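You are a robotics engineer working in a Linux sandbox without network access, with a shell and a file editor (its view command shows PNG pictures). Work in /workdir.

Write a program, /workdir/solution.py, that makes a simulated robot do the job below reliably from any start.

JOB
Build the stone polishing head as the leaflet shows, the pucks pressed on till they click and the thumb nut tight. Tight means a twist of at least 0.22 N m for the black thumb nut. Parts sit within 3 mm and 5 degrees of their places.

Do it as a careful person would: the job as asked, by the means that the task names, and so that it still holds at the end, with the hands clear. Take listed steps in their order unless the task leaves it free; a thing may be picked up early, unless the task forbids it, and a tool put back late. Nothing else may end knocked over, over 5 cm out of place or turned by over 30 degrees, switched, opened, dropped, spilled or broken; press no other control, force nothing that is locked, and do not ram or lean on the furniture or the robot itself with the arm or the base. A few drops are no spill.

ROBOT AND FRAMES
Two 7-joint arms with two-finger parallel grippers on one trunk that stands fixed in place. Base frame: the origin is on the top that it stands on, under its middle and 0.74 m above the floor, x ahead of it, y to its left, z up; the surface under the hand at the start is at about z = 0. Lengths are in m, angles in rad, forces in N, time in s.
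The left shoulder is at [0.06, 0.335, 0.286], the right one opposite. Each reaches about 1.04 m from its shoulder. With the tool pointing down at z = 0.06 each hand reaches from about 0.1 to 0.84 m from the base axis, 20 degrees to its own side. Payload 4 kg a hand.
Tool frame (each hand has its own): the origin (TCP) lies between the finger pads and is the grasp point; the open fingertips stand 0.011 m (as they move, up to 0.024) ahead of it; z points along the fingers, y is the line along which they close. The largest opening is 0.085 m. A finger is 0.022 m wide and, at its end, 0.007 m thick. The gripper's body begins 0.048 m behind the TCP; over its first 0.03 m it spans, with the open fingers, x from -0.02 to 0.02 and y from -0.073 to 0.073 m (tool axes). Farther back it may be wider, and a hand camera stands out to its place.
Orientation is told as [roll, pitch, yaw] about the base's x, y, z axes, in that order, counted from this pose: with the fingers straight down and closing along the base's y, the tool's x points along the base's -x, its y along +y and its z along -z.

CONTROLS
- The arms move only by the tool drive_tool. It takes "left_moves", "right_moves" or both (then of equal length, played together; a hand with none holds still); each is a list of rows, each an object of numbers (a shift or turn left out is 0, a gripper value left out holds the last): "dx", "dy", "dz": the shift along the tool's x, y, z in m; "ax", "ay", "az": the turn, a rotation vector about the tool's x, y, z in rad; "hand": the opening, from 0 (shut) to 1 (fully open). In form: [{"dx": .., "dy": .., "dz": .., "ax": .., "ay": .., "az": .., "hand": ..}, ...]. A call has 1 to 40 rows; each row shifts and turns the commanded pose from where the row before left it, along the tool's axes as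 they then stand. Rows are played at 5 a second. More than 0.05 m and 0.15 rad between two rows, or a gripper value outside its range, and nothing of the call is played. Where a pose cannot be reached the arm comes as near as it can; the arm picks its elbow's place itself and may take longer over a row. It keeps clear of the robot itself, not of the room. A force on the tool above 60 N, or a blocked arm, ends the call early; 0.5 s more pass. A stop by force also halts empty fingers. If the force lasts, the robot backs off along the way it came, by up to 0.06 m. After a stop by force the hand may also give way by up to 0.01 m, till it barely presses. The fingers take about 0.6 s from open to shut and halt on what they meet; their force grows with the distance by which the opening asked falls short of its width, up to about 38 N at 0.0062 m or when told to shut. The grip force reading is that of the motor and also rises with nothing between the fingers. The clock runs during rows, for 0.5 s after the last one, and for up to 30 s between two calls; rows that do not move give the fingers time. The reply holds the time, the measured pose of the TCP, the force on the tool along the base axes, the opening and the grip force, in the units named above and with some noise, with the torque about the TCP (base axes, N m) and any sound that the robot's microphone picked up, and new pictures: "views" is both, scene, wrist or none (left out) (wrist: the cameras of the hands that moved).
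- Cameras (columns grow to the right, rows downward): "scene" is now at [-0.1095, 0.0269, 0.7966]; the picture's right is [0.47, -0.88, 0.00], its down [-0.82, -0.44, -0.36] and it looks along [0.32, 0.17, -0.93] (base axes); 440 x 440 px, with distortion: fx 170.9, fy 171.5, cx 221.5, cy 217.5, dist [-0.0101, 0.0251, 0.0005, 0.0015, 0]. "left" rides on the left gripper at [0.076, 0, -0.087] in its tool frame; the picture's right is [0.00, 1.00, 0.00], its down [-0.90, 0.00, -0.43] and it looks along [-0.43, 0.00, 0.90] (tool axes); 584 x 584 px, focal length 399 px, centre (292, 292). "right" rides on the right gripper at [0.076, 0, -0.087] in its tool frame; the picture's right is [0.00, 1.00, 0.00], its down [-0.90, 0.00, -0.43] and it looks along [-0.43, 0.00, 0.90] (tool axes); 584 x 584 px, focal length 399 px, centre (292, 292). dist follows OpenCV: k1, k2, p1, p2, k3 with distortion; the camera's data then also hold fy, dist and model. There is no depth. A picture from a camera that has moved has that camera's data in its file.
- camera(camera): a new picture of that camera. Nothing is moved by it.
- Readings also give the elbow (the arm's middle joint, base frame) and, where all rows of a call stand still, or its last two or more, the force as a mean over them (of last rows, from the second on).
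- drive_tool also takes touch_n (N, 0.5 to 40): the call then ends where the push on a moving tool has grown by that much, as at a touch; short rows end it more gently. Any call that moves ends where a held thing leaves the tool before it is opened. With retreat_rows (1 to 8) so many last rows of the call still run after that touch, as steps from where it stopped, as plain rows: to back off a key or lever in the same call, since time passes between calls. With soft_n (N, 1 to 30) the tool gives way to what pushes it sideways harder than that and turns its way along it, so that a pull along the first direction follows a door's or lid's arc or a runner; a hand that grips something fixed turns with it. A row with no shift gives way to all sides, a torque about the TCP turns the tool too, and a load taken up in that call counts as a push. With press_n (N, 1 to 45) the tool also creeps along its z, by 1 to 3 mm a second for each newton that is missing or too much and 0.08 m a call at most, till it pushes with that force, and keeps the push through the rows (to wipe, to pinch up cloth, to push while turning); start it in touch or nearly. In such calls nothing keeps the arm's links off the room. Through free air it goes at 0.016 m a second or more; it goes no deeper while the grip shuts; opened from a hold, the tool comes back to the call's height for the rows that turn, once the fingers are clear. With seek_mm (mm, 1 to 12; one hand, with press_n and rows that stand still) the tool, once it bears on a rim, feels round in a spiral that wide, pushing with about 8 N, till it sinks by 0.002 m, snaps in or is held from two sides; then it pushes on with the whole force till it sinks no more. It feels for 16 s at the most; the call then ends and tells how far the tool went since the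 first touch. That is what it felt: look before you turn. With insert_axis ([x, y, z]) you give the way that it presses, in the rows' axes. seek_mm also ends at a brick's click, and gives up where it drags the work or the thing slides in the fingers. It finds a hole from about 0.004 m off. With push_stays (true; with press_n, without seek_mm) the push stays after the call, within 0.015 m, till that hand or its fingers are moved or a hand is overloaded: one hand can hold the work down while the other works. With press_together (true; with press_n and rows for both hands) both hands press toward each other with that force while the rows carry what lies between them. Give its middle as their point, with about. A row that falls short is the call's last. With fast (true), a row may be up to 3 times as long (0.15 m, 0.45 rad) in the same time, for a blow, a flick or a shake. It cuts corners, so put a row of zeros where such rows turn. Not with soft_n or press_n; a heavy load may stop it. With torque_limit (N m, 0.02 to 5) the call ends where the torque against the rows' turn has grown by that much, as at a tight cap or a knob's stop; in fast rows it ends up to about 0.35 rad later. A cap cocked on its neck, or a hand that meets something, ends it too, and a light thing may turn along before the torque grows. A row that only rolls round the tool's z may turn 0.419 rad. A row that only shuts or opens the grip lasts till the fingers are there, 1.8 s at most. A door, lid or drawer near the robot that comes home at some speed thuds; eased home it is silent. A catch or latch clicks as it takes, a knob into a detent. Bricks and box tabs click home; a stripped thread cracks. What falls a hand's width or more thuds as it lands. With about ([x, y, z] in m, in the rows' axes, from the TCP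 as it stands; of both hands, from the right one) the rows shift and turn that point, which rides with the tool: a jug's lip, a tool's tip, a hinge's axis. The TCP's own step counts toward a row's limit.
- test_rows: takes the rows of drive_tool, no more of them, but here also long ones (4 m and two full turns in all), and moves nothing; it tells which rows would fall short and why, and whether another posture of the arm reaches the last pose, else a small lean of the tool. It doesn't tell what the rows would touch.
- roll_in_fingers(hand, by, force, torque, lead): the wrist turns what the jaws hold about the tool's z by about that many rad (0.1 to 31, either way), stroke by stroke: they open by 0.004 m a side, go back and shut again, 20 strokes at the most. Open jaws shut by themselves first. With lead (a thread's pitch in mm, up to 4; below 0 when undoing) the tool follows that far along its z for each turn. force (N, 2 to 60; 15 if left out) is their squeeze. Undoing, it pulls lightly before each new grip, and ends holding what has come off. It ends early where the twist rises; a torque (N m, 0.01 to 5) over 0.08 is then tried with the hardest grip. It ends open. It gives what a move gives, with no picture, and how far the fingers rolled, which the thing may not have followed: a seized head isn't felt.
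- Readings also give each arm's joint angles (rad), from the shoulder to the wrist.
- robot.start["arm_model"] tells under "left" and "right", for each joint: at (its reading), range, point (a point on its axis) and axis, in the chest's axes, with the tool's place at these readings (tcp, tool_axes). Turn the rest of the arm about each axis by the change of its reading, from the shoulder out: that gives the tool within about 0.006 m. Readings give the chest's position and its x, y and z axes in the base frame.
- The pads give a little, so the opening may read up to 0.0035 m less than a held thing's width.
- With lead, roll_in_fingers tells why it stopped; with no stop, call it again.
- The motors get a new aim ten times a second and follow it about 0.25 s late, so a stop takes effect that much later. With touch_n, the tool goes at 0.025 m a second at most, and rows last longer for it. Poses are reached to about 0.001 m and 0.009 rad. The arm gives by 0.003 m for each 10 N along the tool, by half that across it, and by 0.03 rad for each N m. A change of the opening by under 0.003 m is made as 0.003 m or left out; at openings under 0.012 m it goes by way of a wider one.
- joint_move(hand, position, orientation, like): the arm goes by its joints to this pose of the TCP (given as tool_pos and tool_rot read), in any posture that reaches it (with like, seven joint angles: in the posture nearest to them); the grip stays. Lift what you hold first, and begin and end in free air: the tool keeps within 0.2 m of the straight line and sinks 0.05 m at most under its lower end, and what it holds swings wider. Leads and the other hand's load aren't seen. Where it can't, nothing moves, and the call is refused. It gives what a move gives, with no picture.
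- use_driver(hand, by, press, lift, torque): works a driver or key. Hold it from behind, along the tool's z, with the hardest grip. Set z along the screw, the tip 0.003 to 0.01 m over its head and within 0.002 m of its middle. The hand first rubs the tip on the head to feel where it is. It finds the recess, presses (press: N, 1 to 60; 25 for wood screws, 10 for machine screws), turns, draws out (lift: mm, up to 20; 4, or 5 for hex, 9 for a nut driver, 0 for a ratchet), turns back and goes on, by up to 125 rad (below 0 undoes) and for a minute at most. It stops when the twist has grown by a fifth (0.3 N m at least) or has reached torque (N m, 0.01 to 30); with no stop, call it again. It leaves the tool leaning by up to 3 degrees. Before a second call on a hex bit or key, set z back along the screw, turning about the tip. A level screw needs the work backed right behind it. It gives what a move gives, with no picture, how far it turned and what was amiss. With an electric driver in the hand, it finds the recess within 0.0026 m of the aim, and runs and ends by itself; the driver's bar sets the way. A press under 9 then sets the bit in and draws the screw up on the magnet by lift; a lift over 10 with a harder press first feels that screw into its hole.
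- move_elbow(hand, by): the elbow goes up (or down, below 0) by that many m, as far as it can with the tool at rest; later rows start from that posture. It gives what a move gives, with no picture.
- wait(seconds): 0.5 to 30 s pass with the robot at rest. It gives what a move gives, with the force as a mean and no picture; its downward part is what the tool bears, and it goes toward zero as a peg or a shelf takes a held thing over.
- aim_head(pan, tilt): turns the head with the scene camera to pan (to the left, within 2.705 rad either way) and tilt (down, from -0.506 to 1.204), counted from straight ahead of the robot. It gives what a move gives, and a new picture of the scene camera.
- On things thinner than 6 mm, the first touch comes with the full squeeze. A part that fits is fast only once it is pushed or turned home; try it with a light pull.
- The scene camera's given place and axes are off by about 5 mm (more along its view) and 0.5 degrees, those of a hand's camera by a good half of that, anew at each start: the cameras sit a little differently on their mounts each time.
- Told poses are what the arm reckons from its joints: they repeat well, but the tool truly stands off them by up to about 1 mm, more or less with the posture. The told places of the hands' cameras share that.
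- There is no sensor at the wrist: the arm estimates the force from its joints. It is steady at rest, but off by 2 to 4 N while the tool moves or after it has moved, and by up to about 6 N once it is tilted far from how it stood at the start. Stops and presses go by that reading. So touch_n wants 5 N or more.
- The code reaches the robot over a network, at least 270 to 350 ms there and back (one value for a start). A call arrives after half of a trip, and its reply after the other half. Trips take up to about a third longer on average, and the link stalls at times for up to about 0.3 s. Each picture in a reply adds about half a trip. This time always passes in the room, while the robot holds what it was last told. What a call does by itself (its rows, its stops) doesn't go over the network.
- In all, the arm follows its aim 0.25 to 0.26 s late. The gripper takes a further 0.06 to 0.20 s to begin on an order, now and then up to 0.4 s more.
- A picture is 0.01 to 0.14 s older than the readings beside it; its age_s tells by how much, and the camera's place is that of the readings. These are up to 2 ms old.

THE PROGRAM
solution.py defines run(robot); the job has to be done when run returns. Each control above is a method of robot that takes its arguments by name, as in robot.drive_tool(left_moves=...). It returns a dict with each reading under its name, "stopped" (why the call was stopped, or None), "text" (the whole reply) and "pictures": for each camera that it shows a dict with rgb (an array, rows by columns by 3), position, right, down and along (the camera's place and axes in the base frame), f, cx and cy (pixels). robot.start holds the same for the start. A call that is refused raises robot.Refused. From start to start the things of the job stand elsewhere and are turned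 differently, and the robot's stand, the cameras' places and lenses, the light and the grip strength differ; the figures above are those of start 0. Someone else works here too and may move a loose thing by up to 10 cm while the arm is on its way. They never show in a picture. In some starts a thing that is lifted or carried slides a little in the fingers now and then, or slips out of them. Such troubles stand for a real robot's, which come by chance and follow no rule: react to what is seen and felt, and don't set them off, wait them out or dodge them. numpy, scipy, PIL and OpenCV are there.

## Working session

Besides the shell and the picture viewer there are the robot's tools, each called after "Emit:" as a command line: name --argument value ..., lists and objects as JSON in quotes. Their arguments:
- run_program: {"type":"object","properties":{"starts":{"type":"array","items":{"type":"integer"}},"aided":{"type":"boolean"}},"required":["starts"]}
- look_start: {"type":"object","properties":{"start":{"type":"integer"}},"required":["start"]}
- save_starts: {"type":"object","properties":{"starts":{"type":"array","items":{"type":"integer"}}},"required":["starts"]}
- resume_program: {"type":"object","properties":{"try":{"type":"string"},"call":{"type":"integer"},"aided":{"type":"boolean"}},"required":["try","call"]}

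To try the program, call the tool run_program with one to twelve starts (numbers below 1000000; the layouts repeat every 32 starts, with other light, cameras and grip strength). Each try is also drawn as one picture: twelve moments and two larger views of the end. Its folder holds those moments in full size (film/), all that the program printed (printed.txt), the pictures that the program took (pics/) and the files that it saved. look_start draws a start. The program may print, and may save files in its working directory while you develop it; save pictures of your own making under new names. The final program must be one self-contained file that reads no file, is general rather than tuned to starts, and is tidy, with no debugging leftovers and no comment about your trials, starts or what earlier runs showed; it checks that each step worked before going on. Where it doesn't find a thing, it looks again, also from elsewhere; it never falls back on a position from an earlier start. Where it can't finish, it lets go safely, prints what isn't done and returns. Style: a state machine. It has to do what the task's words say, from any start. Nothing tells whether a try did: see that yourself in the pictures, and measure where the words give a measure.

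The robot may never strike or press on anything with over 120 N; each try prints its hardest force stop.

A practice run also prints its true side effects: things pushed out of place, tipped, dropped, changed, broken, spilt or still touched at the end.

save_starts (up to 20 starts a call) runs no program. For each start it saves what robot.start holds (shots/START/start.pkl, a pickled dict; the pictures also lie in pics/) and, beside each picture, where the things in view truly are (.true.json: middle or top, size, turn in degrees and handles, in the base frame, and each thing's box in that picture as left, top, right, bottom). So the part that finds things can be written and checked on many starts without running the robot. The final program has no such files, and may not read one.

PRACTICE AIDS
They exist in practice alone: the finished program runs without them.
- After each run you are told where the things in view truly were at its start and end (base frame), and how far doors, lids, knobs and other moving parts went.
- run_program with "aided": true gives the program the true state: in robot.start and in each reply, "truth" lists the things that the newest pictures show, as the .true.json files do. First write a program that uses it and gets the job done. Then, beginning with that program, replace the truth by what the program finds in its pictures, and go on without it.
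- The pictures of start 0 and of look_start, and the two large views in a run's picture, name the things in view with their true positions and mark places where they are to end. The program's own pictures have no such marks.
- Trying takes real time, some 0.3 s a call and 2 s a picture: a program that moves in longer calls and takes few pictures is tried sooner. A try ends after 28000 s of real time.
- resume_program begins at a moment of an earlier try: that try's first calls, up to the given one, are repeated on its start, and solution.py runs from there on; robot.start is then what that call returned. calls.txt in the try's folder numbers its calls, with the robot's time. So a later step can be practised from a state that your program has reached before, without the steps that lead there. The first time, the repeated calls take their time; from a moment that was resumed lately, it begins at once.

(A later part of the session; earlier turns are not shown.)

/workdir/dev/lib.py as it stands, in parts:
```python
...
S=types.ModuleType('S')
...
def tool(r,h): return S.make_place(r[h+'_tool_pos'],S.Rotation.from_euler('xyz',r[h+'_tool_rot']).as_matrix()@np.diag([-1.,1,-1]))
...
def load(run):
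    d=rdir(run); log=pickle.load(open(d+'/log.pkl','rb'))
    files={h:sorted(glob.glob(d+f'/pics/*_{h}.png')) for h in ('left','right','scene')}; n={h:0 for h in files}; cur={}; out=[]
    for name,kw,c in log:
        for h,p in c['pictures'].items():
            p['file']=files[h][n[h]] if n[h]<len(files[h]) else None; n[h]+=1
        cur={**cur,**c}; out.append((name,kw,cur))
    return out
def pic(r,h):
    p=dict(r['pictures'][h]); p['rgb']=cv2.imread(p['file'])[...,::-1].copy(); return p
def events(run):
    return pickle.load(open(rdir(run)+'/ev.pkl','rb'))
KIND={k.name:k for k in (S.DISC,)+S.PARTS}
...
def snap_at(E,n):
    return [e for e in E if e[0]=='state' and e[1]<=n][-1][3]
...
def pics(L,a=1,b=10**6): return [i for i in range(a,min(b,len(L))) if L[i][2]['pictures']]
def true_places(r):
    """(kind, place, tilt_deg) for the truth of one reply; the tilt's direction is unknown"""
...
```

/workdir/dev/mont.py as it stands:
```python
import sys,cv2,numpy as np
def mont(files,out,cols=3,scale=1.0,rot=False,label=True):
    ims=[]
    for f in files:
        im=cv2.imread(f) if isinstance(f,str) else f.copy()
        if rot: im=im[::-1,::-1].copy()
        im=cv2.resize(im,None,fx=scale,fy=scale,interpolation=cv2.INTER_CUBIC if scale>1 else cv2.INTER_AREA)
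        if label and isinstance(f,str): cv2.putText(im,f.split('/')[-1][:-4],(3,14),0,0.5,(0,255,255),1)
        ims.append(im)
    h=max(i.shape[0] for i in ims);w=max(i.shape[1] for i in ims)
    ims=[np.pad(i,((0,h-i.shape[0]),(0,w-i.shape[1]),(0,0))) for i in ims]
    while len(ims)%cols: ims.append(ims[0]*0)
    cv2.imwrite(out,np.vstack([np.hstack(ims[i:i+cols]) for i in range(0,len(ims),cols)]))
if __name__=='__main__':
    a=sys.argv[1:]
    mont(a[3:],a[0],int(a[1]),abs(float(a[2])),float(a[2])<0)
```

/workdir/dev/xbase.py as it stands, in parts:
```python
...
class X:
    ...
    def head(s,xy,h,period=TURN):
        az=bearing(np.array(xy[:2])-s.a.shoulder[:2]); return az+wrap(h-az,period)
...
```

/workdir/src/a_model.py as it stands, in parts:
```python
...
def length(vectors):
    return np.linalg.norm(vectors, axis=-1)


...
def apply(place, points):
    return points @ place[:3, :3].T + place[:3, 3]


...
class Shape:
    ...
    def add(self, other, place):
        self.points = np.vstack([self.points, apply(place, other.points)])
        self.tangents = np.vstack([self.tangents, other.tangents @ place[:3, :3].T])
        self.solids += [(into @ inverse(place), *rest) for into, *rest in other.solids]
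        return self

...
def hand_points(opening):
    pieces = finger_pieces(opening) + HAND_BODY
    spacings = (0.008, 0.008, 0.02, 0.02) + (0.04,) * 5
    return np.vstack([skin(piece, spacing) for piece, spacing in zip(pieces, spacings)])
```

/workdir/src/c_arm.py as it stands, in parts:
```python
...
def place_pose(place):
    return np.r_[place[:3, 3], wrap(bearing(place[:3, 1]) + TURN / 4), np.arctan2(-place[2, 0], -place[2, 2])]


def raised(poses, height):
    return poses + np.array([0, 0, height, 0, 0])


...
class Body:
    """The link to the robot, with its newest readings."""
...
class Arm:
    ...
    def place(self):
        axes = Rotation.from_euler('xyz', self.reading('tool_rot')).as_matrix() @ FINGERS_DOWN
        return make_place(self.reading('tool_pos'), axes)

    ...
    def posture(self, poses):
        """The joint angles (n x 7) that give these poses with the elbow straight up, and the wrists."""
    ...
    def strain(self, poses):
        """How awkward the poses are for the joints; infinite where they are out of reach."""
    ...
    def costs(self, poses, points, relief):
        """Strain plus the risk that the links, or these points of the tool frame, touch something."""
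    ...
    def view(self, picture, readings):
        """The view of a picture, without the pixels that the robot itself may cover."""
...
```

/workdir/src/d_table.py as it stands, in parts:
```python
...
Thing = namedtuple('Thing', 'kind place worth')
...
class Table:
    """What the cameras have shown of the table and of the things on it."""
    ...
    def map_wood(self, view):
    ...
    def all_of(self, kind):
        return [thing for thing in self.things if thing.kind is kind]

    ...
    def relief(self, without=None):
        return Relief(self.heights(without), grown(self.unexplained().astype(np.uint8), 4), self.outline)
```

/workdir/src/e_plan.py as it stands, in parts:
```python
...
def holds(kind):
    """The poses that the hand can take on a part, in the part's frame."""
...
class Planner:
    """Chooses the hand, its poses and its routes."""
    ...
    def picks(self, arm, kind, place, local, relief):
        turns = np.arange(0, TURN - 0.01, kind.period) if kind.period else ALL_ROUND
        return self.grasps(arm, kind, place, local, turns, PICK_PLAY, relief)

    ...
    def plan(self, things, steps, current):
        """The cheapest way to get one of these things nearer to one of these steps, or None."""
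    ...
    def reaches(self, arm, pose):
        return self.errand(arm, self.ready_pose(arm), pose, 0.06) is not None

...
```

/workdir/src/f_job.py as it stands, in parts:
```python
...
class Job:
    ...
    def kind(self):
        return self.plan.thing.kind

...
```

```bash
cd /workdir; cat dev/lib.py dev/ed.py dev/ev.py dev/calls.py dev/show.py dev/t_plan.py; ls; ls tries 2>/dev/null | tail -30
```

```text
import glob,sys,types,pickle,json
import numpy as np,cv2
S=types.ModuleType('S')
for f in sorted(glob.glob('/workdir/src/*.py')): exec(compile(open(f).read(),f,'exec'),S.__dict__)
sys.path.insert(0,'/workdir/dev')
from mont import mont
np.set_printoptions(suppress=True,precision=4,linewidth=170)
def tool(r,h): return S.make_place(r[h+'_tool_pos'],S.Rotation.from_euler('xyz',r[h+'_tool_rot']).as_matrix()@np.diag([-1.,1,-1]))
def mkview(p,r,h,tone=None,mount=np.zeros(6),margin=14):
    v=S.View(p,S.wood_tone([p]) if tone is None else tone,mount)
    if h!='scene': v.clear=v.without(tool(r,h),S.finger_pieces(r[h+'_grip_width']),margin)
    return v
def draw(v,items,scale=1.0,crop=None,mask=True,gamma=0.75):
    im=(255*(v.rgb[...,::-1]/255)**gamma).astype('u1').copy()
    if mask: im[cv2.morphologyEx(v.clear.astype('u1'),cv2.MORPH_GRADIENT,np.ones((2,2)))>0]=(255,0,255)
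    im=cv2.resize(im,None,fx=scale,fy=scale,interpolation=cv2.INTER_CUBIC)
    for k,(sh,pl) in enumerate(items):
        e=S.Edges(v,sh,pl)
        for u in v.project(S.apply(pl,e.points)): cv2.circle(im,tuple(np.round(((u+.5)*scale-.5)*16).astype(int)),int(9*scale**.5),[(0,255,255),(255,255,0),(0,0,255)][k%3],-1,cv2.LINE_AA,shift=4)
    if crop is not None:
        c=v.project(crop[0]);im=cv2.getRectSubPix(im,(int(crop[1]*scale),)*2,(float(c[0]*scale),float(c[1]*scale)))
    return im[::-1,::-1].copy()
NAMES={'red cushion ring':'RING','green polishing puck':'PUCK','blue brush block':'BRUSH','brass clamp washer':'WASHER','black thumb nut':'NUT','yellow splash ring':'SPLASH','drive disc':'DISC'}
def truth(things):
    out=[]
    for t in things:
        if t['name'] in NAMES:
            k=getattr(S,NAMES[t['name']]);y=np.radians(t['yaw']);pl=S.level(*t['centre'][:2],t['foot_top_z'][0],y)
            if k is S.BRUSH: pl=pl@S.level(0.0135)
            if k is S.DISC: pl=pl@S.level(yaw=np.pi/2)
            out.append((k,pl))
    return out
def rdir(run):
    a,_,b=str(run).partition(':'); return glob.glob(f'/workdir/runs/{int(a):03d}_start{b or "*"}')[0]
def load(run):
    d=rdir(run); log=pickle.load(open(d+'/log.pkl','rb'))
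    files={h:sorted(glob.glob(d+f'/pics/*_{h}.png')) for h in ('left','right','scene')}; n={h:0 for h in files}; cur={}; out=[]
    for name,kw,c in log:
        for h,p in c['pictures'].items():
            p['file']=files[h][n[h]] if n[h]<len(files[h]) else None; n[h]+=1
        cur={**cur,**c}; out.append((name,kw,cur))
    return out
def pic(r,h):
    p=dict(r['pictures'][h]); p['rgb']=cv2.imread(p['file'])[...,::-1].copy(); return p
def events(run):
    return pickle.load(open(rdir(run)+'/ev.pkl','rb'))
KIND={k.name:k for k in (S.DISC,)+S.PARTS}
def tr(r):
    t=r.get('truth') or []
    return t['things'] if isinstance(t,dict) else t
def snap_at(E,n):
    return [e for e in E if e[0]=='state' and e[1]<=n][-1][3]
def view_at(L,E,i,mount=None,tone=None):
    """the view of the call with index i (0-based in the log)"""
    r=L[i][2]; h=list(r['pictures'])[0]; later=[e[3] for e in E if e[0]=='state' and e[3]['tones'][h] is not None]
    d=snap_at(E,i); m=d['mounts'][h] if mount is None else mount
    return mkview(pic(r,h),r,h,later[0]['tones'][h] if later else None,m,4 if np.any(m) else 16)
def pics(L,a=1,b=10**6): return [i for i in range(a,min(b,len(L))) if L[i][2]['pictures']]
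def true_places(r):
    """(kind, place, tilt_deg) for the truth of one reply; the tilt's direction is unknown"""
    out=[]
    for t in tr(r):
        if t['name'] in NAMES:
            k=getattr(S,NAMES[t['name']]); H={'RING':10,'PUCK':22,'BRUSH':34,'WASHER':9,'NUT':16,'SPLASH':28,'DISC':43}[NAMES[t['name']]]/1000
            pl=S.level(*t['centre'][:2],(t['foot_top_z'][0]+t['foot_top_z'][1])/2-H/2,np.radians(t['yaw']))
            if k is S.BRUSH: pl=pl@S.level(0.0135)
            if k is S.DISC: pl=pl@S.level(yaw=np.pi/2)
            out.append((k,pl,t['tilt']))
    return out
import glob
def sub(old,new,count=1):
    hits=[f for f in glob.glob('/workdir/src/*.py') if old in open(f).read()]
    assert len(hits)==1,(hits,old[:80]); t=open(hits[0]).read(); assert count!=1 or t.count(old)==1,('many',old[:80])
    open(hits[0],'w').write(t.replace(old,new))
def between(start,end,new):
    hits=[f for f in glob.glob('/workdir/src/*.py') if start in open(f).read()]
    assert len(hits)==1,(hits,start); t=open(hits[0]).read(); a=t.index(start); b=t.index(end,a+len(start)) if end else len(t)
    open(hits[0],'w').write(t[:a]+new+t[b:])
from lib import *
run=sys.argv[1]; a=int(sys.argv[2]) if len(sys.argv)>2 else 0; b=int(sys.argv[3]) if len(sys.argv)>3 else 10**6
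skip=('_enter','_things_in','fit_at_any_depth')
line=''
for kind,n,name,d in events(run):
    if not a<=n<=b: continue
    if kind=='state':
        if name=='choose': print(line); line=''
        p=d['plan']
        line+=f' {name}@{n}'
        if name=='approach': line+=f"[{p['kind']} {p['arm'][0]} step {p['step']} c{p['cost']:.1f} t{p['hold'][4]:.2f} at {np.round(p['place'][:2,3],3)}]"
    elif kind=='setback': line+=f' !!{d}!!'
    elif name not in skip: line+=' (%s %.2f %s)'%({'find_in_hand':'h','find_disc':'d'}.get(name,''),d[0],','.join('%.1f'%v for v in d[1][:3 if name[:4]=='find' else 2]*1000))
print(line)
from lib import *
run=sys.argv[1];a,b=map(int,sys.argv[2:4]); L=load(run); E=events(run); ST=[e for e in E if e[0]=='state']
for i in range(a,min(b+1,len(L))):
    n,kw,r=L[i]; st=[e for e in ST if e[1]<=i][-1]
    h=kw.get('hand') or ('left' if 'left_moves' in kw else 'right'); rows=kw.get(h+'_moves',[])
    o={k:v for k,v in kw.items() if not k.endswith('_moves') and k not in('hand','like','orientation','position')}
    tool_=tool(r,h); near=[t for t in tr(r) if t['name'] in NAMES and t['name']!='drive disc' and np.hypot(*(np.array(t['centre'][:2])-tool_[:2,3]))<(0.13 if 'splash' in t['name'] else 0.035)]
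    print(i,st[2],n[:5],h[0],len(rows),o or '',('g%.1f'%(rows[0]['hand']*85) if rows and 'hand' in rows[0] else ''),'t%.0f'%r['clock'],np.round(S.place_pose(tool_)*[1e3,1e3,1e3,1,1],2).tolist(),'F',r[h+'_ft_force'],'Tz',r[h+'_torque'][2],'w%.1f'%(r[h+'_grip_width']*1e3),(r.get('stopped') or '')[:110],[l for l in r['text'].split('\n') if 'heard' in l or 'out of reach' in l] or '',
      [(t['name'][-5:],t['centre'],t['yaw'],t['tilt']) for t in near] if r['pictures'] else '')
"""show.py run from to [cols scale px]: pictures with the job's beliefs drawn in"""
from lib import *
run=sys.argv[1];a,b=map(int,sys.argv[2:4]); cols=int(sys.argv[4]) if len(sys.argv)>4 else 3; sc=float(sys.argv[5]) if len(sys.argv)>5 else 1.0; px=int(sys.argv[6]) if len(sys.argv)>6 else 0
L=load(run);E=events(run); ims=[]; ST=[e for e in E if e[0]=='state']
for i in pics(L,a,b+1):
    r=L[i][2]; h=list(r['pictures'])[0]; v=view_at(L,E,i); cur=[e for e in ST if e[1]<=i][-1]; nxt=([e for e in ST if e[1]>i] or [cur])[0][3]; d=cur[3]; items=[]
    if nxt['disc'] is not None:
        head=S.disc_shape()
        for k,st in enumerate(S.STEPS):
            if k not in nxt['todo']: head.add(st.kind.shape,st.site)
        items.append((head,nxt['disc']))
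    c=None
    if d['held'] is not None:
        hp=tool(r,h)@(nxt['held'] if nxt['held'] is not None else d['held']); items.append((KIND[d['plan']['kind']].shape,hp)); c=tool(r,h)[:3,3]
    else: items+=[(KIND[n].shape,p) for n,p,w in nxt['things']]
    if c is None: c=tool(r,h)[:3,3]-[0,0,0.05]
    im=draw(v,items,sc,(c,px) if px else None); cv2.putText(im,f'{i} {cur[2]}',(3,16),0,0.6,(0,255,255),2); ims.append(im)
mont(ims,'m.png',cols)
from lib import *
import time
def setup(s):
    r=pickle.load(open(f'../shots/{s}/start.pkl','rb'));TT=json.load(open(f'../shots/{s}/pics/000_scene.true.json'))['things'];T=truth(TT)
    class R: start=r
    b=S.Body(R); tb=S.Table(b.arms); tb.wood[:]=True
    for k,p in T:
        if k is S.DISC: tb.disc=p
        else: tb.things.append(S.Thing(k,p,3))
    l=[t for t in TT if 'leaflet' in t['name']][0]; y=np.radians(l['yaw'])+np.pi/2
    tb.leaflets=[S.level(*l['centre'][:2],0,y)@S.level(-0.0965)]
    if s in (2,5,22,26): tb.outline=np.array([[0,-1,-0.445],[0,1,-0.415]])
    elif s==9: tb.outline=np.array([[0.707,-0.707,-0.62],[-0.707,0.707,-0.24]])
    else: tb.outline=np.array([[1,0,-0.77],[-1,0,-0.09],[0,1,-[p for k,p in T if k is S.SPLASH][0][1,3]-0.13]])
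    return b,tb
def setpose(b,arm,pose):
    b.readings[arm.name+'_tool_pos']=pose[:3]; b.readings[arm.name+'_tool_rot']=S.Rotation.from_matrix(S.tool_axes(pose)@S.FINGERS_DOWN).as_euler('xyz')
if __name__=='__main__':
  for s in map(int,sys.argv[1:]):
    b,tb=setup(s); P=S.Planner(tb); todo=list(S.STEPS); cur=None; out=[]; t0=time.time()
    for n in range(30):
        if not todo: break
        k=todo[0].kind; steps=[x for x in todo if x.kind is k]
        pl=P.plan(tb.all_of(k),steps,cur)
        if pl is None: out.append('FAIL '+k.name); break
        cur=pl.arm; tb.remove(pl.thing); held=S.inverse(S.pose_place(pl.hold))
        tag=''
        legs=P.carriage(pl,pl.pick,held); z=max(l[:,2].max() for l in legs)-legs[-1][-1,2]
        if z>.01: tag='^%.2f'%z
        out.append('%s%s%s%.1f%s%s'%(k.name[0],cur.name[0].upper(),'>' if pl.step is None else '',pl.cost,'t%.1f'%pl.hold[4] if pl.hold[4] else '',tag))
        if pl.step is None: tb.things.append(S.Thing(k,S.pose_place(pl.put)@held,3))
        else: todo=[x for x in todo if x is not pl.step]; tb.head.add(k.shape,pl.step.site)
    print(s,' '.join(out),'%.0fs'%(time.time()-t0),flush=True)
dev
pics
runs
shots
solution.py
src
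src_014
start0
```

```bash
cd /workdir/dev; cp -r ../src ../src_016; cat >> lib.py <<'EOF'
def rebuild(run,n):
    """Body, Table, Planner as they stood at call n of a run (the wood map is rebuilt from its pictures)"""
    L=load(run);E=events(run);d=snap_at(E,n)
    class R: start=L[0][2]
    b=S.Body(R); b.readings=dict(L[min(n,len(L))-1][2]); tb=S.Table(b.arms); ST=[e for e in E if e[0]=='state']
    for a in b.arms: a.tone=d['tones'][a.name]; a.mount=d['mounts'][a.name]; a.calibrated=bool(np.any(a.mount))
    for i in pics(L,1,n):
        st=[e for e in ST if e[1]<=i][-1][2]
        if st in('survey','search','approach'):
            r=L[i][2];h=list(r['pictures'])[0];a=b.arms[h=='right']; tb.map_wood(a.view(pic(r,h),r))
    tb.outline=d['outline'];tb.leaflets=d['leaflets'];tb.disc=d['disc'];tb.things=[S.Thing(KIND[k],p,w) for k,p,w in d['things']]
    for k,st in enumerate(S.STEPS):
        if k not in d['todo']: tb.head.add(st.kind.shape,st.site)
    return b,tb,S.Planner(tb),d
EOF
python3 ev.py 16:21 150 175 | cut -c1-600
cat > t1.py <<'EOF'
from lib import *
b,tb,P,d=rebuild('16:21',166)
print(tb.outline); print([(t.kind.name,t.place[:2,3].round(3),round(t.worth,2)) for t in tb.things]); print([a.shoulder for a in b.arms])
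th=[t for t in tb.all_of(S.PUCK) if t.place[0,3]<0.05][0]
for arm in b.arms:
    loc=S.holds(S.PUCK); poses,c=P.picks(arm,S.PUCK,th.place,loc,tb.relief(th))
    print(arm.name,np.isfinite(c).sum(),c.min(), np.isfinite(arm.strain(poses.reshape(-1,5))).sum())
    if np.isfinite(c).any():
        for j in np.argsort(c.ravel())[:6]:
            p=poses.reshape(-1,5)[j]; print(p,c.ravel()[j],arm.posture(p[None])[0],P.reaches(arm,S.raised(p,S.HOVER)))
print(P.plan([th],[s for k,s in enumerate(S.STEPS) if k in d['todo'] and s.kind is S.PUCK],None))
print([(k.name,p[:2,3]) for k,p,_ in true_places(load('16:21')[0][2])])
EOF
python3 t1.py
```

```text
 (h 0.59 0.0,-0.0,-0.4) (d 0.65 0.3,-0.0,-0.1) insert@153 click@155 check@160 (d 0.77 0.0,-0.1,0.3) ( 0.68 -0.1,0.7)
 choose@162 search@162
 choose@164 search@164
 choose@167 search@167
 choose@170 calibrate@173
[[-0.3925  0.9197 -0.6217]
 [ 1.      0.0037 -0.759 ]
 [-0.9998 -0.021  -0.1168]
 [-0.9874 -0.1583 -0.1601]
 [-0.3946 -0.9188 -0.6222]
 [-0.9765  0.2154 -0.1943]
 [ 0.5612  0.8277 -0.8681]
 [ 0.7484  0.6632 -0.8405]
 [ 0.8674 -0.4977 -0.7873]
 [ 0.5369 -0.8437 -0.8703]
 [-0.9991  0.0422 -0.1262]
 [-0.9918  0.128  -0.1535]]
[('puck', array([ 0.173, -0.109]), np.float64(0.33)), ('puck', array([ 0.234, -0.604]), np.float64(0.22)), ('puck', array([ 0.184, -0.604]), np.float64(0.21)), ('puck', array([ 0.171, -0.166]), np.float64(0.29)), ('brush block', array([ 0.278, -0.198]), np.float64(0.25)), ('puck', array([ 0.171, -0.248]), np.float64(0.33)), ('washer', array([-0.027,  0.161]), np.float64(1.31)), ('splash ring', array([0.185, 0.722]), np.float64(0.28)), ('brush block', array([0.057, 0.181]), np.float64(1.01)), ('brush block', array([0.384, 0.199]), np.float64(0.96)), ('brush block', array([0.272, 0.274]), np.float64(1.2)), ('thumb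 nut', array([0.189, 0.237]), np.float64(1.57)), ('puck', array([-0.037,  0.324]), np.float64(2.65))]
[array([0.06  , 0.3301, 0.2857]), array([ 0.06  , -0.3299,  0.2857])]
left 13 2.4375826088441572 16
[-0.0419  0.3211  0.0268  3.6652  0.58  ] 2.4375826088441572 [[ 2.7812  0.7286  0.      2.4585 -0.1755  0.5351  0.0145]] True
[-0.0413  0.3203  0.0268  3.8397  0.58  ] 2.4895765738408606 [[ 2.6671  0.7299  0.      2.4773 -0.2488  0.5163  0.0294]] True
[-0.0406  0.3196  0.0268  4.0143  0.58  ] 2.49282449330029 [[ 2.5516  0.7322  0.      2.5017 -0.3295  0.4919  0.0545]] True
[-0.0423  0.322   0.0268  3.4907  0.58  ] 2.5845690091584297 [[ 2.8943  0.728   0.      2.4457 -0.107   0.5481  0.0063]] True
[-0.0413  0.3276  0.0268  2.4435  0.58  ] 2.6529137880708147 [[-2.71    0.7314  0.      2.4944  0.3063  0.4991 -0.0463]] True
[-0.0419  0.3268  0.0268  2.618   0.58  ] 2.694682083099473 [[-2.8251  0.7294  0.      2.4715  0.2279  0.522  -0.0245]] True
right 34 1.0118365811054346 400
[-0.0387  0.3237  0.0268  3.3161  0.37  ] 1.0118365811054346 [[ 1.889   1.1591 -0.      0.8689  0.3946  1.197   1.266 ]] False
[-0.0387  0.324   0.0268  3.1416  0.37  ] 1.0121371259226057 [[ 1.8824  1.2175 -0.      0.7311  0.3625  1.3275  1.147 ]] False
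[-0.0386  0.3234  0.0268  3.4907  0.37  ] 1.0378330213147584 [[ 1.8907  1.1075 -0.      0.9916  0.4244  1.0712  1.3889]] False
[-0.04    0.3234  0.0269  3.3161  0.44  ] 1.0853846521046004 [[ 1.9204  1.1803 -0.      0.8485  0.4611  1.2308  1.2136]] False
[-0.0426  0.323   0.0268  0.1745 -0.58  ] 1.1850637248254428 [[ 1.979   1.2346 -0.      0.7936  0.5841  1.3123 -2.0154]] False
[-0.0401  0.324   0.0269  3.1416  0.44  ] 1.205613308240661 [[ 1.9116  1.252  -0.      0.6787  0.4208  1.3844  1.1145]] False
None
[('drive disc', array([0.249, 0.459])), ('cushion ring', array([0.413, 0.073])), ('cushion ring', array([0.152, 0.121])), ('brush block', array([0.274 , 0.2735])), ('brush block', array([0.0605, 0.1838])), ('brush block', array([0.3842, 0.2009])), ('washer', array([-0.028,  0.164])), ('splash ring', array([0.175, 0.751])), ('puck', array([0.414, 0.331])), ('puck', array([0.253, 0.046])), ('puck', array([-0.037,  0.325])), ('thumb nut', array([0.192, 0.237]))]
```

```bash
cd /workdir/dev; cat > t1.py <<'EOF'
from lib import *
b,tb,P,d=rebuild('16:21',166)
th=[t for t in tb.all_of(S.PUCK) if t.place[0,3]<0.05][0]
oc=P.carriage; orr=P.reaches; osd=P.set_down
def c(plan,start,held):
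    r=oc(plan,start,held); print('carriage',plan.arm.name,plan.step is None,round(plan.cost,2),plan.pick,plan.put,r is not None); return r
def rr(arm,pose):
    r=orr(arm,pose); print('reaches',arm.name,pose,r); return r
def sd(*a):
    r=osd(*a); print('setdown',r); return r
P.carriage=c;P.reaches=rr;P.set_down=sd
print(P.plan([th],[s for k,s in enumerate(S.STEPS) if k in d['todo'] and s.kind is S.PUCK],None))
arm=b.arms[0]
p=np.array([-0.0419,0.3211,0.0268,3.6652,0.58])
for z in (0,0.03,0.05,0.068,0.1,0.13): 
    q=S.raised(p,z); j,w=arm.posture(q[None]); print(z,j,S.length(w),S.length(w[:,:2]),arm.strain(q[None]),arm.costs(q,S.hand_points(0.05),tb.relief(th)))
EOF
python3 t1.py; python3 - <<'EOF'
import pickle
r=pickle.load(open('/workdir/shots/21/start.pkl','rb'))
print(r['arm_model']['left'])
EOF
```

```text
reaches right [-0.0373  0.324   0.0765  3.1416  0.29  ] False
setdown [0.1753 0.1517 0.0268 1.3963 0.37  ]
reaches right [-0.0387  0.3237  0.0768  3.3161  0.37  ] False
setdown [0.3293 0.0714 0.0268 5.5851 0.58  ]
reaches left [-0.0419  0.3211  0.0768  3.6652  0.58  ] True
carriage left True 4.94 [-0.0419  0.3211  0.0268  3.6652  0.58  ] [0.3293 0.0714 0.0268 5.5851 0.58  ] False
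reaches left [-0.0419  0.3211  0.0768  3.6652  0.58  ] True
carriage left False 6.94 [-0.0419  0.3211  0.0268  3.6652  0.58  ] [0.2224 0.399  0.0548 0.3924 0.58  ] False
None
0 [[ 2.781   0.7286  0.      2.4585 -0.1753  0.5352  0.0145]] [0.2659] [0.2659] [0.581] 0.5810309481992615
0.03 [[ 2.781   0.616   0.      2.4531 -0.1472  0.6516 -0.0194]] [0.2676] [0.2659] [0.581] 0.5810409233854841
0.05 [[ 2.781   0.5421  0.      2.4437 -0.1332  0.7342 -0.0376]] [0.2705] [0.2659] [0.5811] 0.5811032778598955
0.068 [[ 2.781   0.4772  0.      2.4313 -0.123   0.8108 -0.0518]] [0.2744] [0.2659] [0.5812] 0.5811790685489129
0.1 [[ 2.781   0.3678  0.      2.4006 -0.1096  0.9499 -0.0728]] [0.2841] [0.2659] [0.5813] 0.5813364854170683
0.13 [[ 2.781   0.2741  0.      2.3628 -0.101   1.0808 -0.0891]] [0.296] [0.2659] [0.5815] 0.5814944609225854
{'at': [0.20298, 0.27035, 0.68399, 1.73573, -0.18204, 1.19922, -2.61119], 'range': [[-3.05433, 3.05433], [-2.19911, 2.19911], [-3.05433, 3.05433], [0.03491, 2.53073], [-3.05433, 3.05433], [-2.04204, 2.04204], [-3.05433, 3.05433]], 'point': [[0.06, 0.33, -0.1283], [0.0611, 0.3353, 0.0], [0.1174, 0.3302, 0.2028], [0.1752, 0.3132, 0.4044], [0.3457, 0.4058, 0.3278], [0.431, 0.4555, 0.2895], [0.4312, 0.4554, 0.122]], 'axis': [[0.0, 0.0, -1.0], [0.2015, 0.9795, 0.0], [0.2616, -0.0538, 0.9637], [-0.4403, 0.8818, 0.1688], [0.8043, 0.471, -0.3624], [-0.5053, 0.8629, 0.0], [0.0007, 0.0004, -1.0]], 'slides': [False, False, False, False, False, False, False], 'tcp': [0.4313, 0.4555, -0.02], 'tool_axes': [[-1.0, 0.0006, -0.0007], [0.0006, 1.0, 0.0004], [0.0007, 0.0004, -1.0]]}
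```

```bash
cd /workdir/runs; ls; grep -H -E "left the tool|not between|slip" */printed.txt | cut -c1-220; cd ../dev; cat slides.py | head -30
```

```text
002_start1
004_start0
005_start0
006_start3
007_start18
008_start18
009_start18
010_start18
011_start0
011_start18
012_start0
013_start18
014_start0
014_start11
014_start2
014_start27
015_start28
016_start11
016_start21
016_start28
016_start6
011_start0/printed.txt:grasp: the cushion ring is not between the fingers
011_start0/printed.txt:grasp: the cushion ring is not between the fingers
014_start0/printed.txt:grasp: the cushion ring is not between the fingers
014_start0/printed.txt:grasp: the cushion ring is not between the fingers
014_start0/printed.txt:grasp: the cushion ring is not between the fingers
014_start0/printed.txt:carry: the cushion ring is not between the fingers
014_start2/printed.txt:carry: stopped in row 2 (left hand): the held thing left the tool; the commanded pose is now the measured one
014_start27/printed.txt:carry: stopped in row 5 (right hand): the held thing left the tool; the commanded pose is now the measured one
014_start27/printed.txt:grasp: the brush block is not between the fingers
016_start28/printed.txt:carry: the cushion ring is not between the fingers
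016_start28/printed.txt:align: stopped in row 3 (left hand): the held thing left the tool; the commanded pose is now the measured one
from lib import *
for run in sys.argv[1:]:
    L=load(run);E=events(run); ST=[e for e in E if e[0]=='state']; last=None
    for i in pics(L):
        cur=[e for e in ST if e[1]<=i][-1]; d=cur[3]
        if d['held'] is None: continue
        r=L[i][2]; h=d['arm']; T=tool(r,h); g=[e for e in ST if e[1]<=i and e[2]=='grasp'][-1]; h0=[e for e in ST if e[1]>g[1]][0][3]['held']
        p=T@h0; c=[(S.length(q[:3,3]-p[:3,3]),q,t) for k,q,t in true_places(r) if k.name==d['plan']['kind']]
        if not c: continue
        _,q,t=min(c,key=lambda x:x[0]); fr=S.level(yaw=S.place_pose(T)[3])[:3,:3]
        if g[1]!=last: print(); print(run,g[1],d['plan']['kind'],'t%.1f'%d['plan']['hold'][4],end=': '); last=g[1]
        print(i,np.round((q[:3,3]-p[:3,3])@fr*1000,1).tolist(),t,end=' | ')
```

```bash
cd /workdir/dev; python3 ev.py 14:2 | grep -n -B1 -A2 "left the tool" | cut -c1-420; echo; python3 ev.py 14:27 | grep -n -B1 -A2 "left the tool" | cut -c1-420; echo;  python3 ev.py 16:28 | grep -n -B1 -A1 -E "left the tool|not between" | cut -c1-700
```

```text
19- choose@465 approach@465[splash ring l step 11 c0.4 t0.00 at [0.738 0.132]] ( 0.92 -2.7,0.1) grasp@471 (h 0.81 0.7,0.4,0.0) carry@476 align@480 (h 0.88 0.0,-0.2,-1.0) (d 0.21 -3.3,3.0,-0.2) !!the drive disc is not where it was!! recover@481 carry@481 set_down@484 (h 0.96 -0.0,0.0,0.3)
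20: choose@489 approach@489[splash ring l step 11 c0.4 t0.00 at [0.739 0.132]] ( 0.94 1.0,-1.7) grasp@495 (h 0.92 2.0,-0.8,0.0) carry@500 !!stopped in row 2 (left hand): the held thing left the tool; the commanded pose is now the measured one!! recover@502 search@504
21- choose@507 approach@507[splash ring l step 11 c0.4 t0.00 at [0.734 0.129]] ( 0.94 -0.6,1.7) grasp@512 (h 0.86 -0.5,-0.6,0.0) carry@517 align@521 (h 0.90 0.0,0.2,-1.1) (d 0.16 1.2,4.1,0.6) !!the drive disc is not where it was!! recover@522 carry@522 set_down@524 (h 0.92 -0.0,-0.0,0.1) !!the splash ring met something over the table!! recover@527 search@529
22- choose@531 approach@531[splash ring l step 11 c0.4 t0.00 at [0.733 0.129]] ( 0.92 -0.1,0.9) grasp@535 (h 0.95 -0.5,-0.2,0.0) carry@540 align@545 (h 0.51 -0.0,0.2,2.7) (h 0.92 -0.7,0.5,0.0) (d 0.19 -3.2,3.4,0.4) !!the drive disc is not where it was!! recover@546 carry@546 set_down@549 (h 0.92 0.0,-0.2,-1.5) give_up@554

10- choose@161 approach@161[puck r step 4 c0.6 t0.10 at [ 0.091 -0.06 ]] ( 0.56 -2.9,-1.0) grasp@165 (h 0.67 -0.1,0.5,0.0) carry@170 align@174 (h 0.56 -0.0,-0.2,-0.2) (d 0.72 0.3,0.1,0.1) (h 0.55 -0.0,-0.1,0.0) (d 0.66 0.1,0.1,0.2) insert@178 click@179 tamp@187 check@196 (d 0.84 -0.2,-0.1,0.2) ( 0.54 -0.1,0.1)
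11: choose@197 approach@197[brush block r step 6 c0.2 t0.00 at [ 0.5   -0.022]] ( 0.80 1.3,-0.9) grasp@202 (h 0.78 -0.0,0.1,0.0) carry@207 !!stopped in row 5 (right hand): the held thing left the tool; the commanded pose is now the measured one!! recover@210 search@212
12- choose@215 approach@215[brush block r step 6 c0.2 t0.00 at [0.451 0.022]] ( 0.81 1.2,-0.7) grasp@219 (h 0.89 -0.2,0.1,0.0) carry@224 align@227 (h 0.81 0.0,-0.1,-0.4) (d 0.72 -0.2,-0.1,0.4) (h 0.42 0.0,-0.1,-1.7) (h 0.65 -0.8,0.0,1.4) (d 0.67 0.4,0.2,0.4) (h 0.59 -0.0,0.1,0.1) (h 0.45 -7.9,0.2,6.8) (d 0.67 -0.2,-0.1,0.4) insert@234 !!the brush block did not go in!! recover@236 carry@236 set_down@239 (h 0.44 -0.0,0
13- choose@244 approach@244[brush block r step 7 c0.4 t0.00 at [0.45  0.023]] ( 0.76 1.5,-1.1) grasp@249 (h 0.89 -0.2,0.5,0.0) carry@254 align@260 (h 0.73 0.0,-0.0,-3.6) (d 0.74 -0.1,-0.1,0.6) (h 0.84 -0.0,-0.1,0.3) (d 0.84 -0.1,-0.0,0.7) insert@263 release@265 check@267 (d 0.74 0.0,-0.3,0.6) ( 0.68 0.1,0.4)

2- choose@21 calibrate@22
3: choose@32 approach@32[cushion ring l step 1 c0.0 t0.00 at [0.466 0.258]] ( 0.89 1.4,-1.0) grasp@36 (h 0.59 0.3,0.6,0.0) carry@42 !!the cushion ring is not between the fingers!! recover@46 search@49
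4: choose@52 approach@52[cushion ring l step 1 c0.7 t0.10 at [0.15  0.524]] ( 0.91 0.5,1.4) grasp@57 (h 0.75 -0.1,0.6,0.0) carry@63 align@66 (h 0.77 0.0,0.1,-0.4) (d 0.70 0.5,0.2,-0.0) (h 0.59 -0.0,0.0,4.1) (d 0.74 -0.2,-0.1,0.1) (h 0.30 -0.0,0.0,6.8) (h 0.81 -2.0,-0.3,7.8) (d 0.71 0.0,-0.2,0.1) (h 0.23 -0.0,-0.0,5.9) (h 0.66 -0.7,0.1,4.3) (d 0.76 0.2,0.3,-0.4) !!stopped in row 3 (left hand): the held thing left the tool; the commanded pose is now the measured one!! recover@74 carry@74 set_down@77 (h 0.10 0.0,-0.0,-7.1) (h 0.20 -5.7,-0.1,7.6) !!the cushion ring met something over the table!! recover@80 carry@80 set_down@84 (h 0.25 -0.0,-0.0,4.5) (h 0.33 -3.6,-0.2,7.6) !!the cushion ring met 
```

```bash
cd /workdir/dev; cat > t1.py <<'EOF'
from lib import *
for run in ('16:11','16:6'):
    L=load(run); seen=set()
    class R: start=L[0][2]
    b=S.Body(R)
    for i,(n,kw,r) in enumerate(L):
        if 'out of reach' in r.get('text','') and i:
            h='left' if 'left_moves' in kw else 'right'; T=tool(r,h); key=tuple(np.round(T[:3,3],2))
            if key in seen: continue
            seen.add(key); P=S.apply(T,S.hand_points(r[h+'_grip_width'])); o=b.arms[h=='left'].shoulder
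            dd=S.length(P[:,:2]-o[:2]); out=[]
            for z0,z1 in((0,.1),(.1,.15),(.15,.19),(.19,.24),(.24,.34),(.34,.6)):
                m=(P[:,2]>=z0)&(P[:,2]<z1); out.append(round(dd[m].min(),3) if m.any() else None)
            oh='left' if h=='right' else 'right'
            print(run,i,h,S.place_pose(T),np.array(out,float),r[oh+'_joint angles'][:2],[l[:150] for l in r['text'].split('\n') if 'out of reach' in l])
EOF
python3 t1.py; python3 ev.py 16:6 | grep -m2 "met something" | cut -c1-400
```

```text
16:11 24 right [ 0.5814 -0.169   0.5995  0.296  -1.1   ] [  nan   nan   nan   nan   nan 0.637] [-0.67, 0.344] ['left hand out of reach, approached as far as the arm can: row 1']
16:11 61 right [ 0.1472  0.2075  0.0939  2.9586 -0.002 ] [0.11  0.093 0.076 0.076 0.076 0.098] [0.072, -0.099] ['right hand out of reach, approached as far as the arm can: row 1']
16:11 63 right [ 0.1471  0.2065  0.0465  2.9586 -0.002 ] [0.093 0.077 0.077 0.077 0.098 0.099] [0.072, -0.099] ['right hand out of reach, approached as far as the arm can: row 1']
16:11 76 right [0.107  0.1315 0.0925 0.4224 0.108 ] [0.151 0.126 0.126 0.161 0.161 0.161] [0.072, -0.099] ['right hand out of reach, approached as far as the arm can: row 1']
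16:11 78 right [ 0.1147  0.2131  0.0928 -0.2936  0.194 ] [0.087 0.074 0.078 0.08  0.102 0.114] [0.07, -0.099] ['right hand out of reach, approached as far as the arm can: row 1']
16:11 85 right [ 0.1204  0.2121  0.0926  1.2196 -0.001 ] [0.098 0.075 0.068 0.068 0.068 0.079] [0.07, -0.099] ['right hand out of reach, approached as far as the arm can: row 1']
16:11 87 right [ 0.1204  0.2138  0.0738  1.2196 -0.001 ] [0.078 0.07  0.067 0.068 0.068 0.078] [0.07, -0.099] ['right hand out of reach, approached as far as the arm can: row 1']
16:11 97 right [ 0.1201  0.2137  0.0802  1.2196 -0.002 ] [0.081 0.07  0.067 0.067 0.068 0.079] [0.07, -0.099] ['right hand out of reach, approached as far as the arm can: row 2 (row 2: the arm would meet the other arm; short by 0.012 m and 0.0 rad)']
16:6 33 right [0.2049 0.1069 0.0924 1.2186 0.    ] [0.229 0.2   0.193 0.193 0.193 0.211] [0.093, -0.099] ['right hand out of reach, approached as far as the arm can: row 1']
16:6 222 right [ 0.6035 -0.2754  0.5997  0.1006 -1.098 ] [  nan   nan   nan   nan   nan 0.727] [0.319, 0.531] ['left hand out of reach, approached as far as the arm can: row 1']
16:6 282 right [ 0.107   0.1657  0.0941  1.6391 -0.26  ] [0.151 0.151 0.148 0.096 0.111 0.198] [0.075, -0.098] ['right hand out of reach, approached as far as the arm can: row 1']
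16:6 284 right [ 0.1154  0.2256  0.0932  2.6915 -0.585 ] [0.085 0.087 0.104 0.073 0.101 0.228] [0.075, -0.098] ['right hand out of reach, approached as far as the arm can: row 1']
16:6 286 right [ 0.1149  0.2257  0.0831  2.6912 -0.578 ] [0.085 0.086 0.093 0.071 0.099 0.226] [0.075, -0.098] ['right hand out of reach, approached as far as the arm can: row 1']
16:6 306 right [ 0.1136  0.2157  0.0849  1.1396 -0.103 ] [0.08  0.069 0.067 0.066 0.067 0.091] [0.075, -0.098] ['right hand out of reach, approached as far as the arm can: row 2 (row 2: the arm would meet the other arm; short by 0.015 m and 0.0 rad)']
16:6 323 right [ 0.1136  0.2157  0.0852  1.1396 -0.103 ] [0.078 0.069 0.067 0.066 0.067 0.091] [0.075, -0.098] ['right hand out of reach, approached as far as the arm can: row 1 (row 1: the arm would meet the other arm; short by 0.007 m and 0.0 rad)']
 choose@267 approach@270[brush block r step None c5.6 t0.37 at [0.107 0.229]] ( 0.63 -0.7,-2.9) grasp@275 !!the fingers met something on the way to the brush block!! recover@277
```

```bash
cd /workdir/dev; python3 ev.py 16:6 230 330 | cut -c1-500;  python3 calls.py 16:6 270 278 | cut -c1-330; python3 show.py 16:6 270 276 2 1.0
```

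```text
 (h 0.97 -0.7,1.2,0.0) carry@231 align@236 (h 0.92 -0.0,-0.0,-0.7) (d 0.73 0.5,0.0,0.4) (h 0.76 -0.0,0.0,-0.8) (d 0.73 -0.3,-0.2,0.4) insert@239 release@240 check@242 (d 0.75 0.1,0.3,0.2) ( 0.70 0.0,-0.3)
 choose@244 approach@244[brush block l step 6 c1.4 t0.20 at [0.409 0.342]] ( 0.61 1.8,0.7) grasp@249 (h 0.55 0.4,-0.5,0.0) carry@254 align@258 (h 0.61 0.0,0.1,0.7) (d 0.73 0.2,-0.2,-0.1) (h 0.63 0.0,0.2,-0.3) (d 0.72 0.1,-0.0,0.3) insert@262 release@263 check@265 (d 0.70 0.0,0.2,-0.0) ( 0.65 -0.1,-0.1)
 choose@267 approach@270[brush block r step None c5.6 t0.37 at [0.107 0.229]] ( 0.63 -0.7,-2.9) grasp@275 !!the fingers met something on the way to the brush block!! recover@277
 choose@279 approach@279[brush block r step None c5.7 t-0.58 at [0.109 0.229]] ( 0.02 0.3,-0.2) !!the brush block is not where it was!! recover@288
 choose@290 search@290
 choose@295 approach@295[brush block r step None c4.6 t-0.10 at [0.114 0.216]] ( 0.72 2.2,-1.3) grasp@300 (h 0.69 -0.4,0.9,0.0) carry@305 !!the right arm fell short!! recover@307 carry@307 !!the right arm fell short!! recover@308 carry@308 !!the right arm fell short!! recover@309 carry@309 !!the right arm fell short!! recover@310 carry@310 !!the right arm fell short!! recover@311 carry@311 !!the right arm fell short!! recover@312 carry@312 !!the right arm fell short!! recover@313 carry@313 !!the
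270 approach drive r 1  g40.0 t562 [364.1, -201.4, 400.5, 0.4, -0.0] F [0.3, 1.9, -0.2] Tz 0.12 w40.4   
271 approach drive r 11   t565 [315.2, 42.9, 239.3, -0.05, 0.2] F [-1.6, 1.3, 0.3] Tz 0.01 w40.4   
272 approach drive r 10   t568 [109.8, 227.0, 93.5, -0.46, 0.37] F [-0.8, 0.2, -0.2] Tz 0.04 w40.4   
273 approach drive r 2   t569 [110.3, 227.4, 84.0, -0.46, 0.37] F [-1.8, 0.9, -0.3] Tz 0.03 w40.4   
274 approach drive r 1 {'views': 'wrist'}  t570 [110.1, 227.3, 83.7, -0.46, 0.37] F [-1.8, 0.9, -0.4] Tz 0.02 w40.4   [('block', [0.108, 0.202, 0.017], 65.0, 0)]
275 grasp drive r 2   t572 [111.1, 227.7, 73.0, -0.46, 0.37] F [-1.5, 0.5, 0.4] Tz 0.07 w40.4   
276 grasp drive r 11 {'touch_n': 8.0}  t574 [111.3, 228.1, 58.9, -0.46, 0.37] F [-0.1, -0.2, 2.2] Tz 0.09 w40.4 stopped in row 7 (right hand): the force on the tool changed by as much as was asked; the commanded pose now l  
277 recover drive r 1  g46.4 t575 [111.3, 228.0, 58.8, -0.46, 0.37] F [-0.4, -0.1, 1.1] Tz 0.09 w46.4   
278 recover drive r 4   t577 [111.1, 228.3, 98.2, -0.46, 0.37] F [0.0, -0.5, -0.3] Tz -0.19 w46.4   
```

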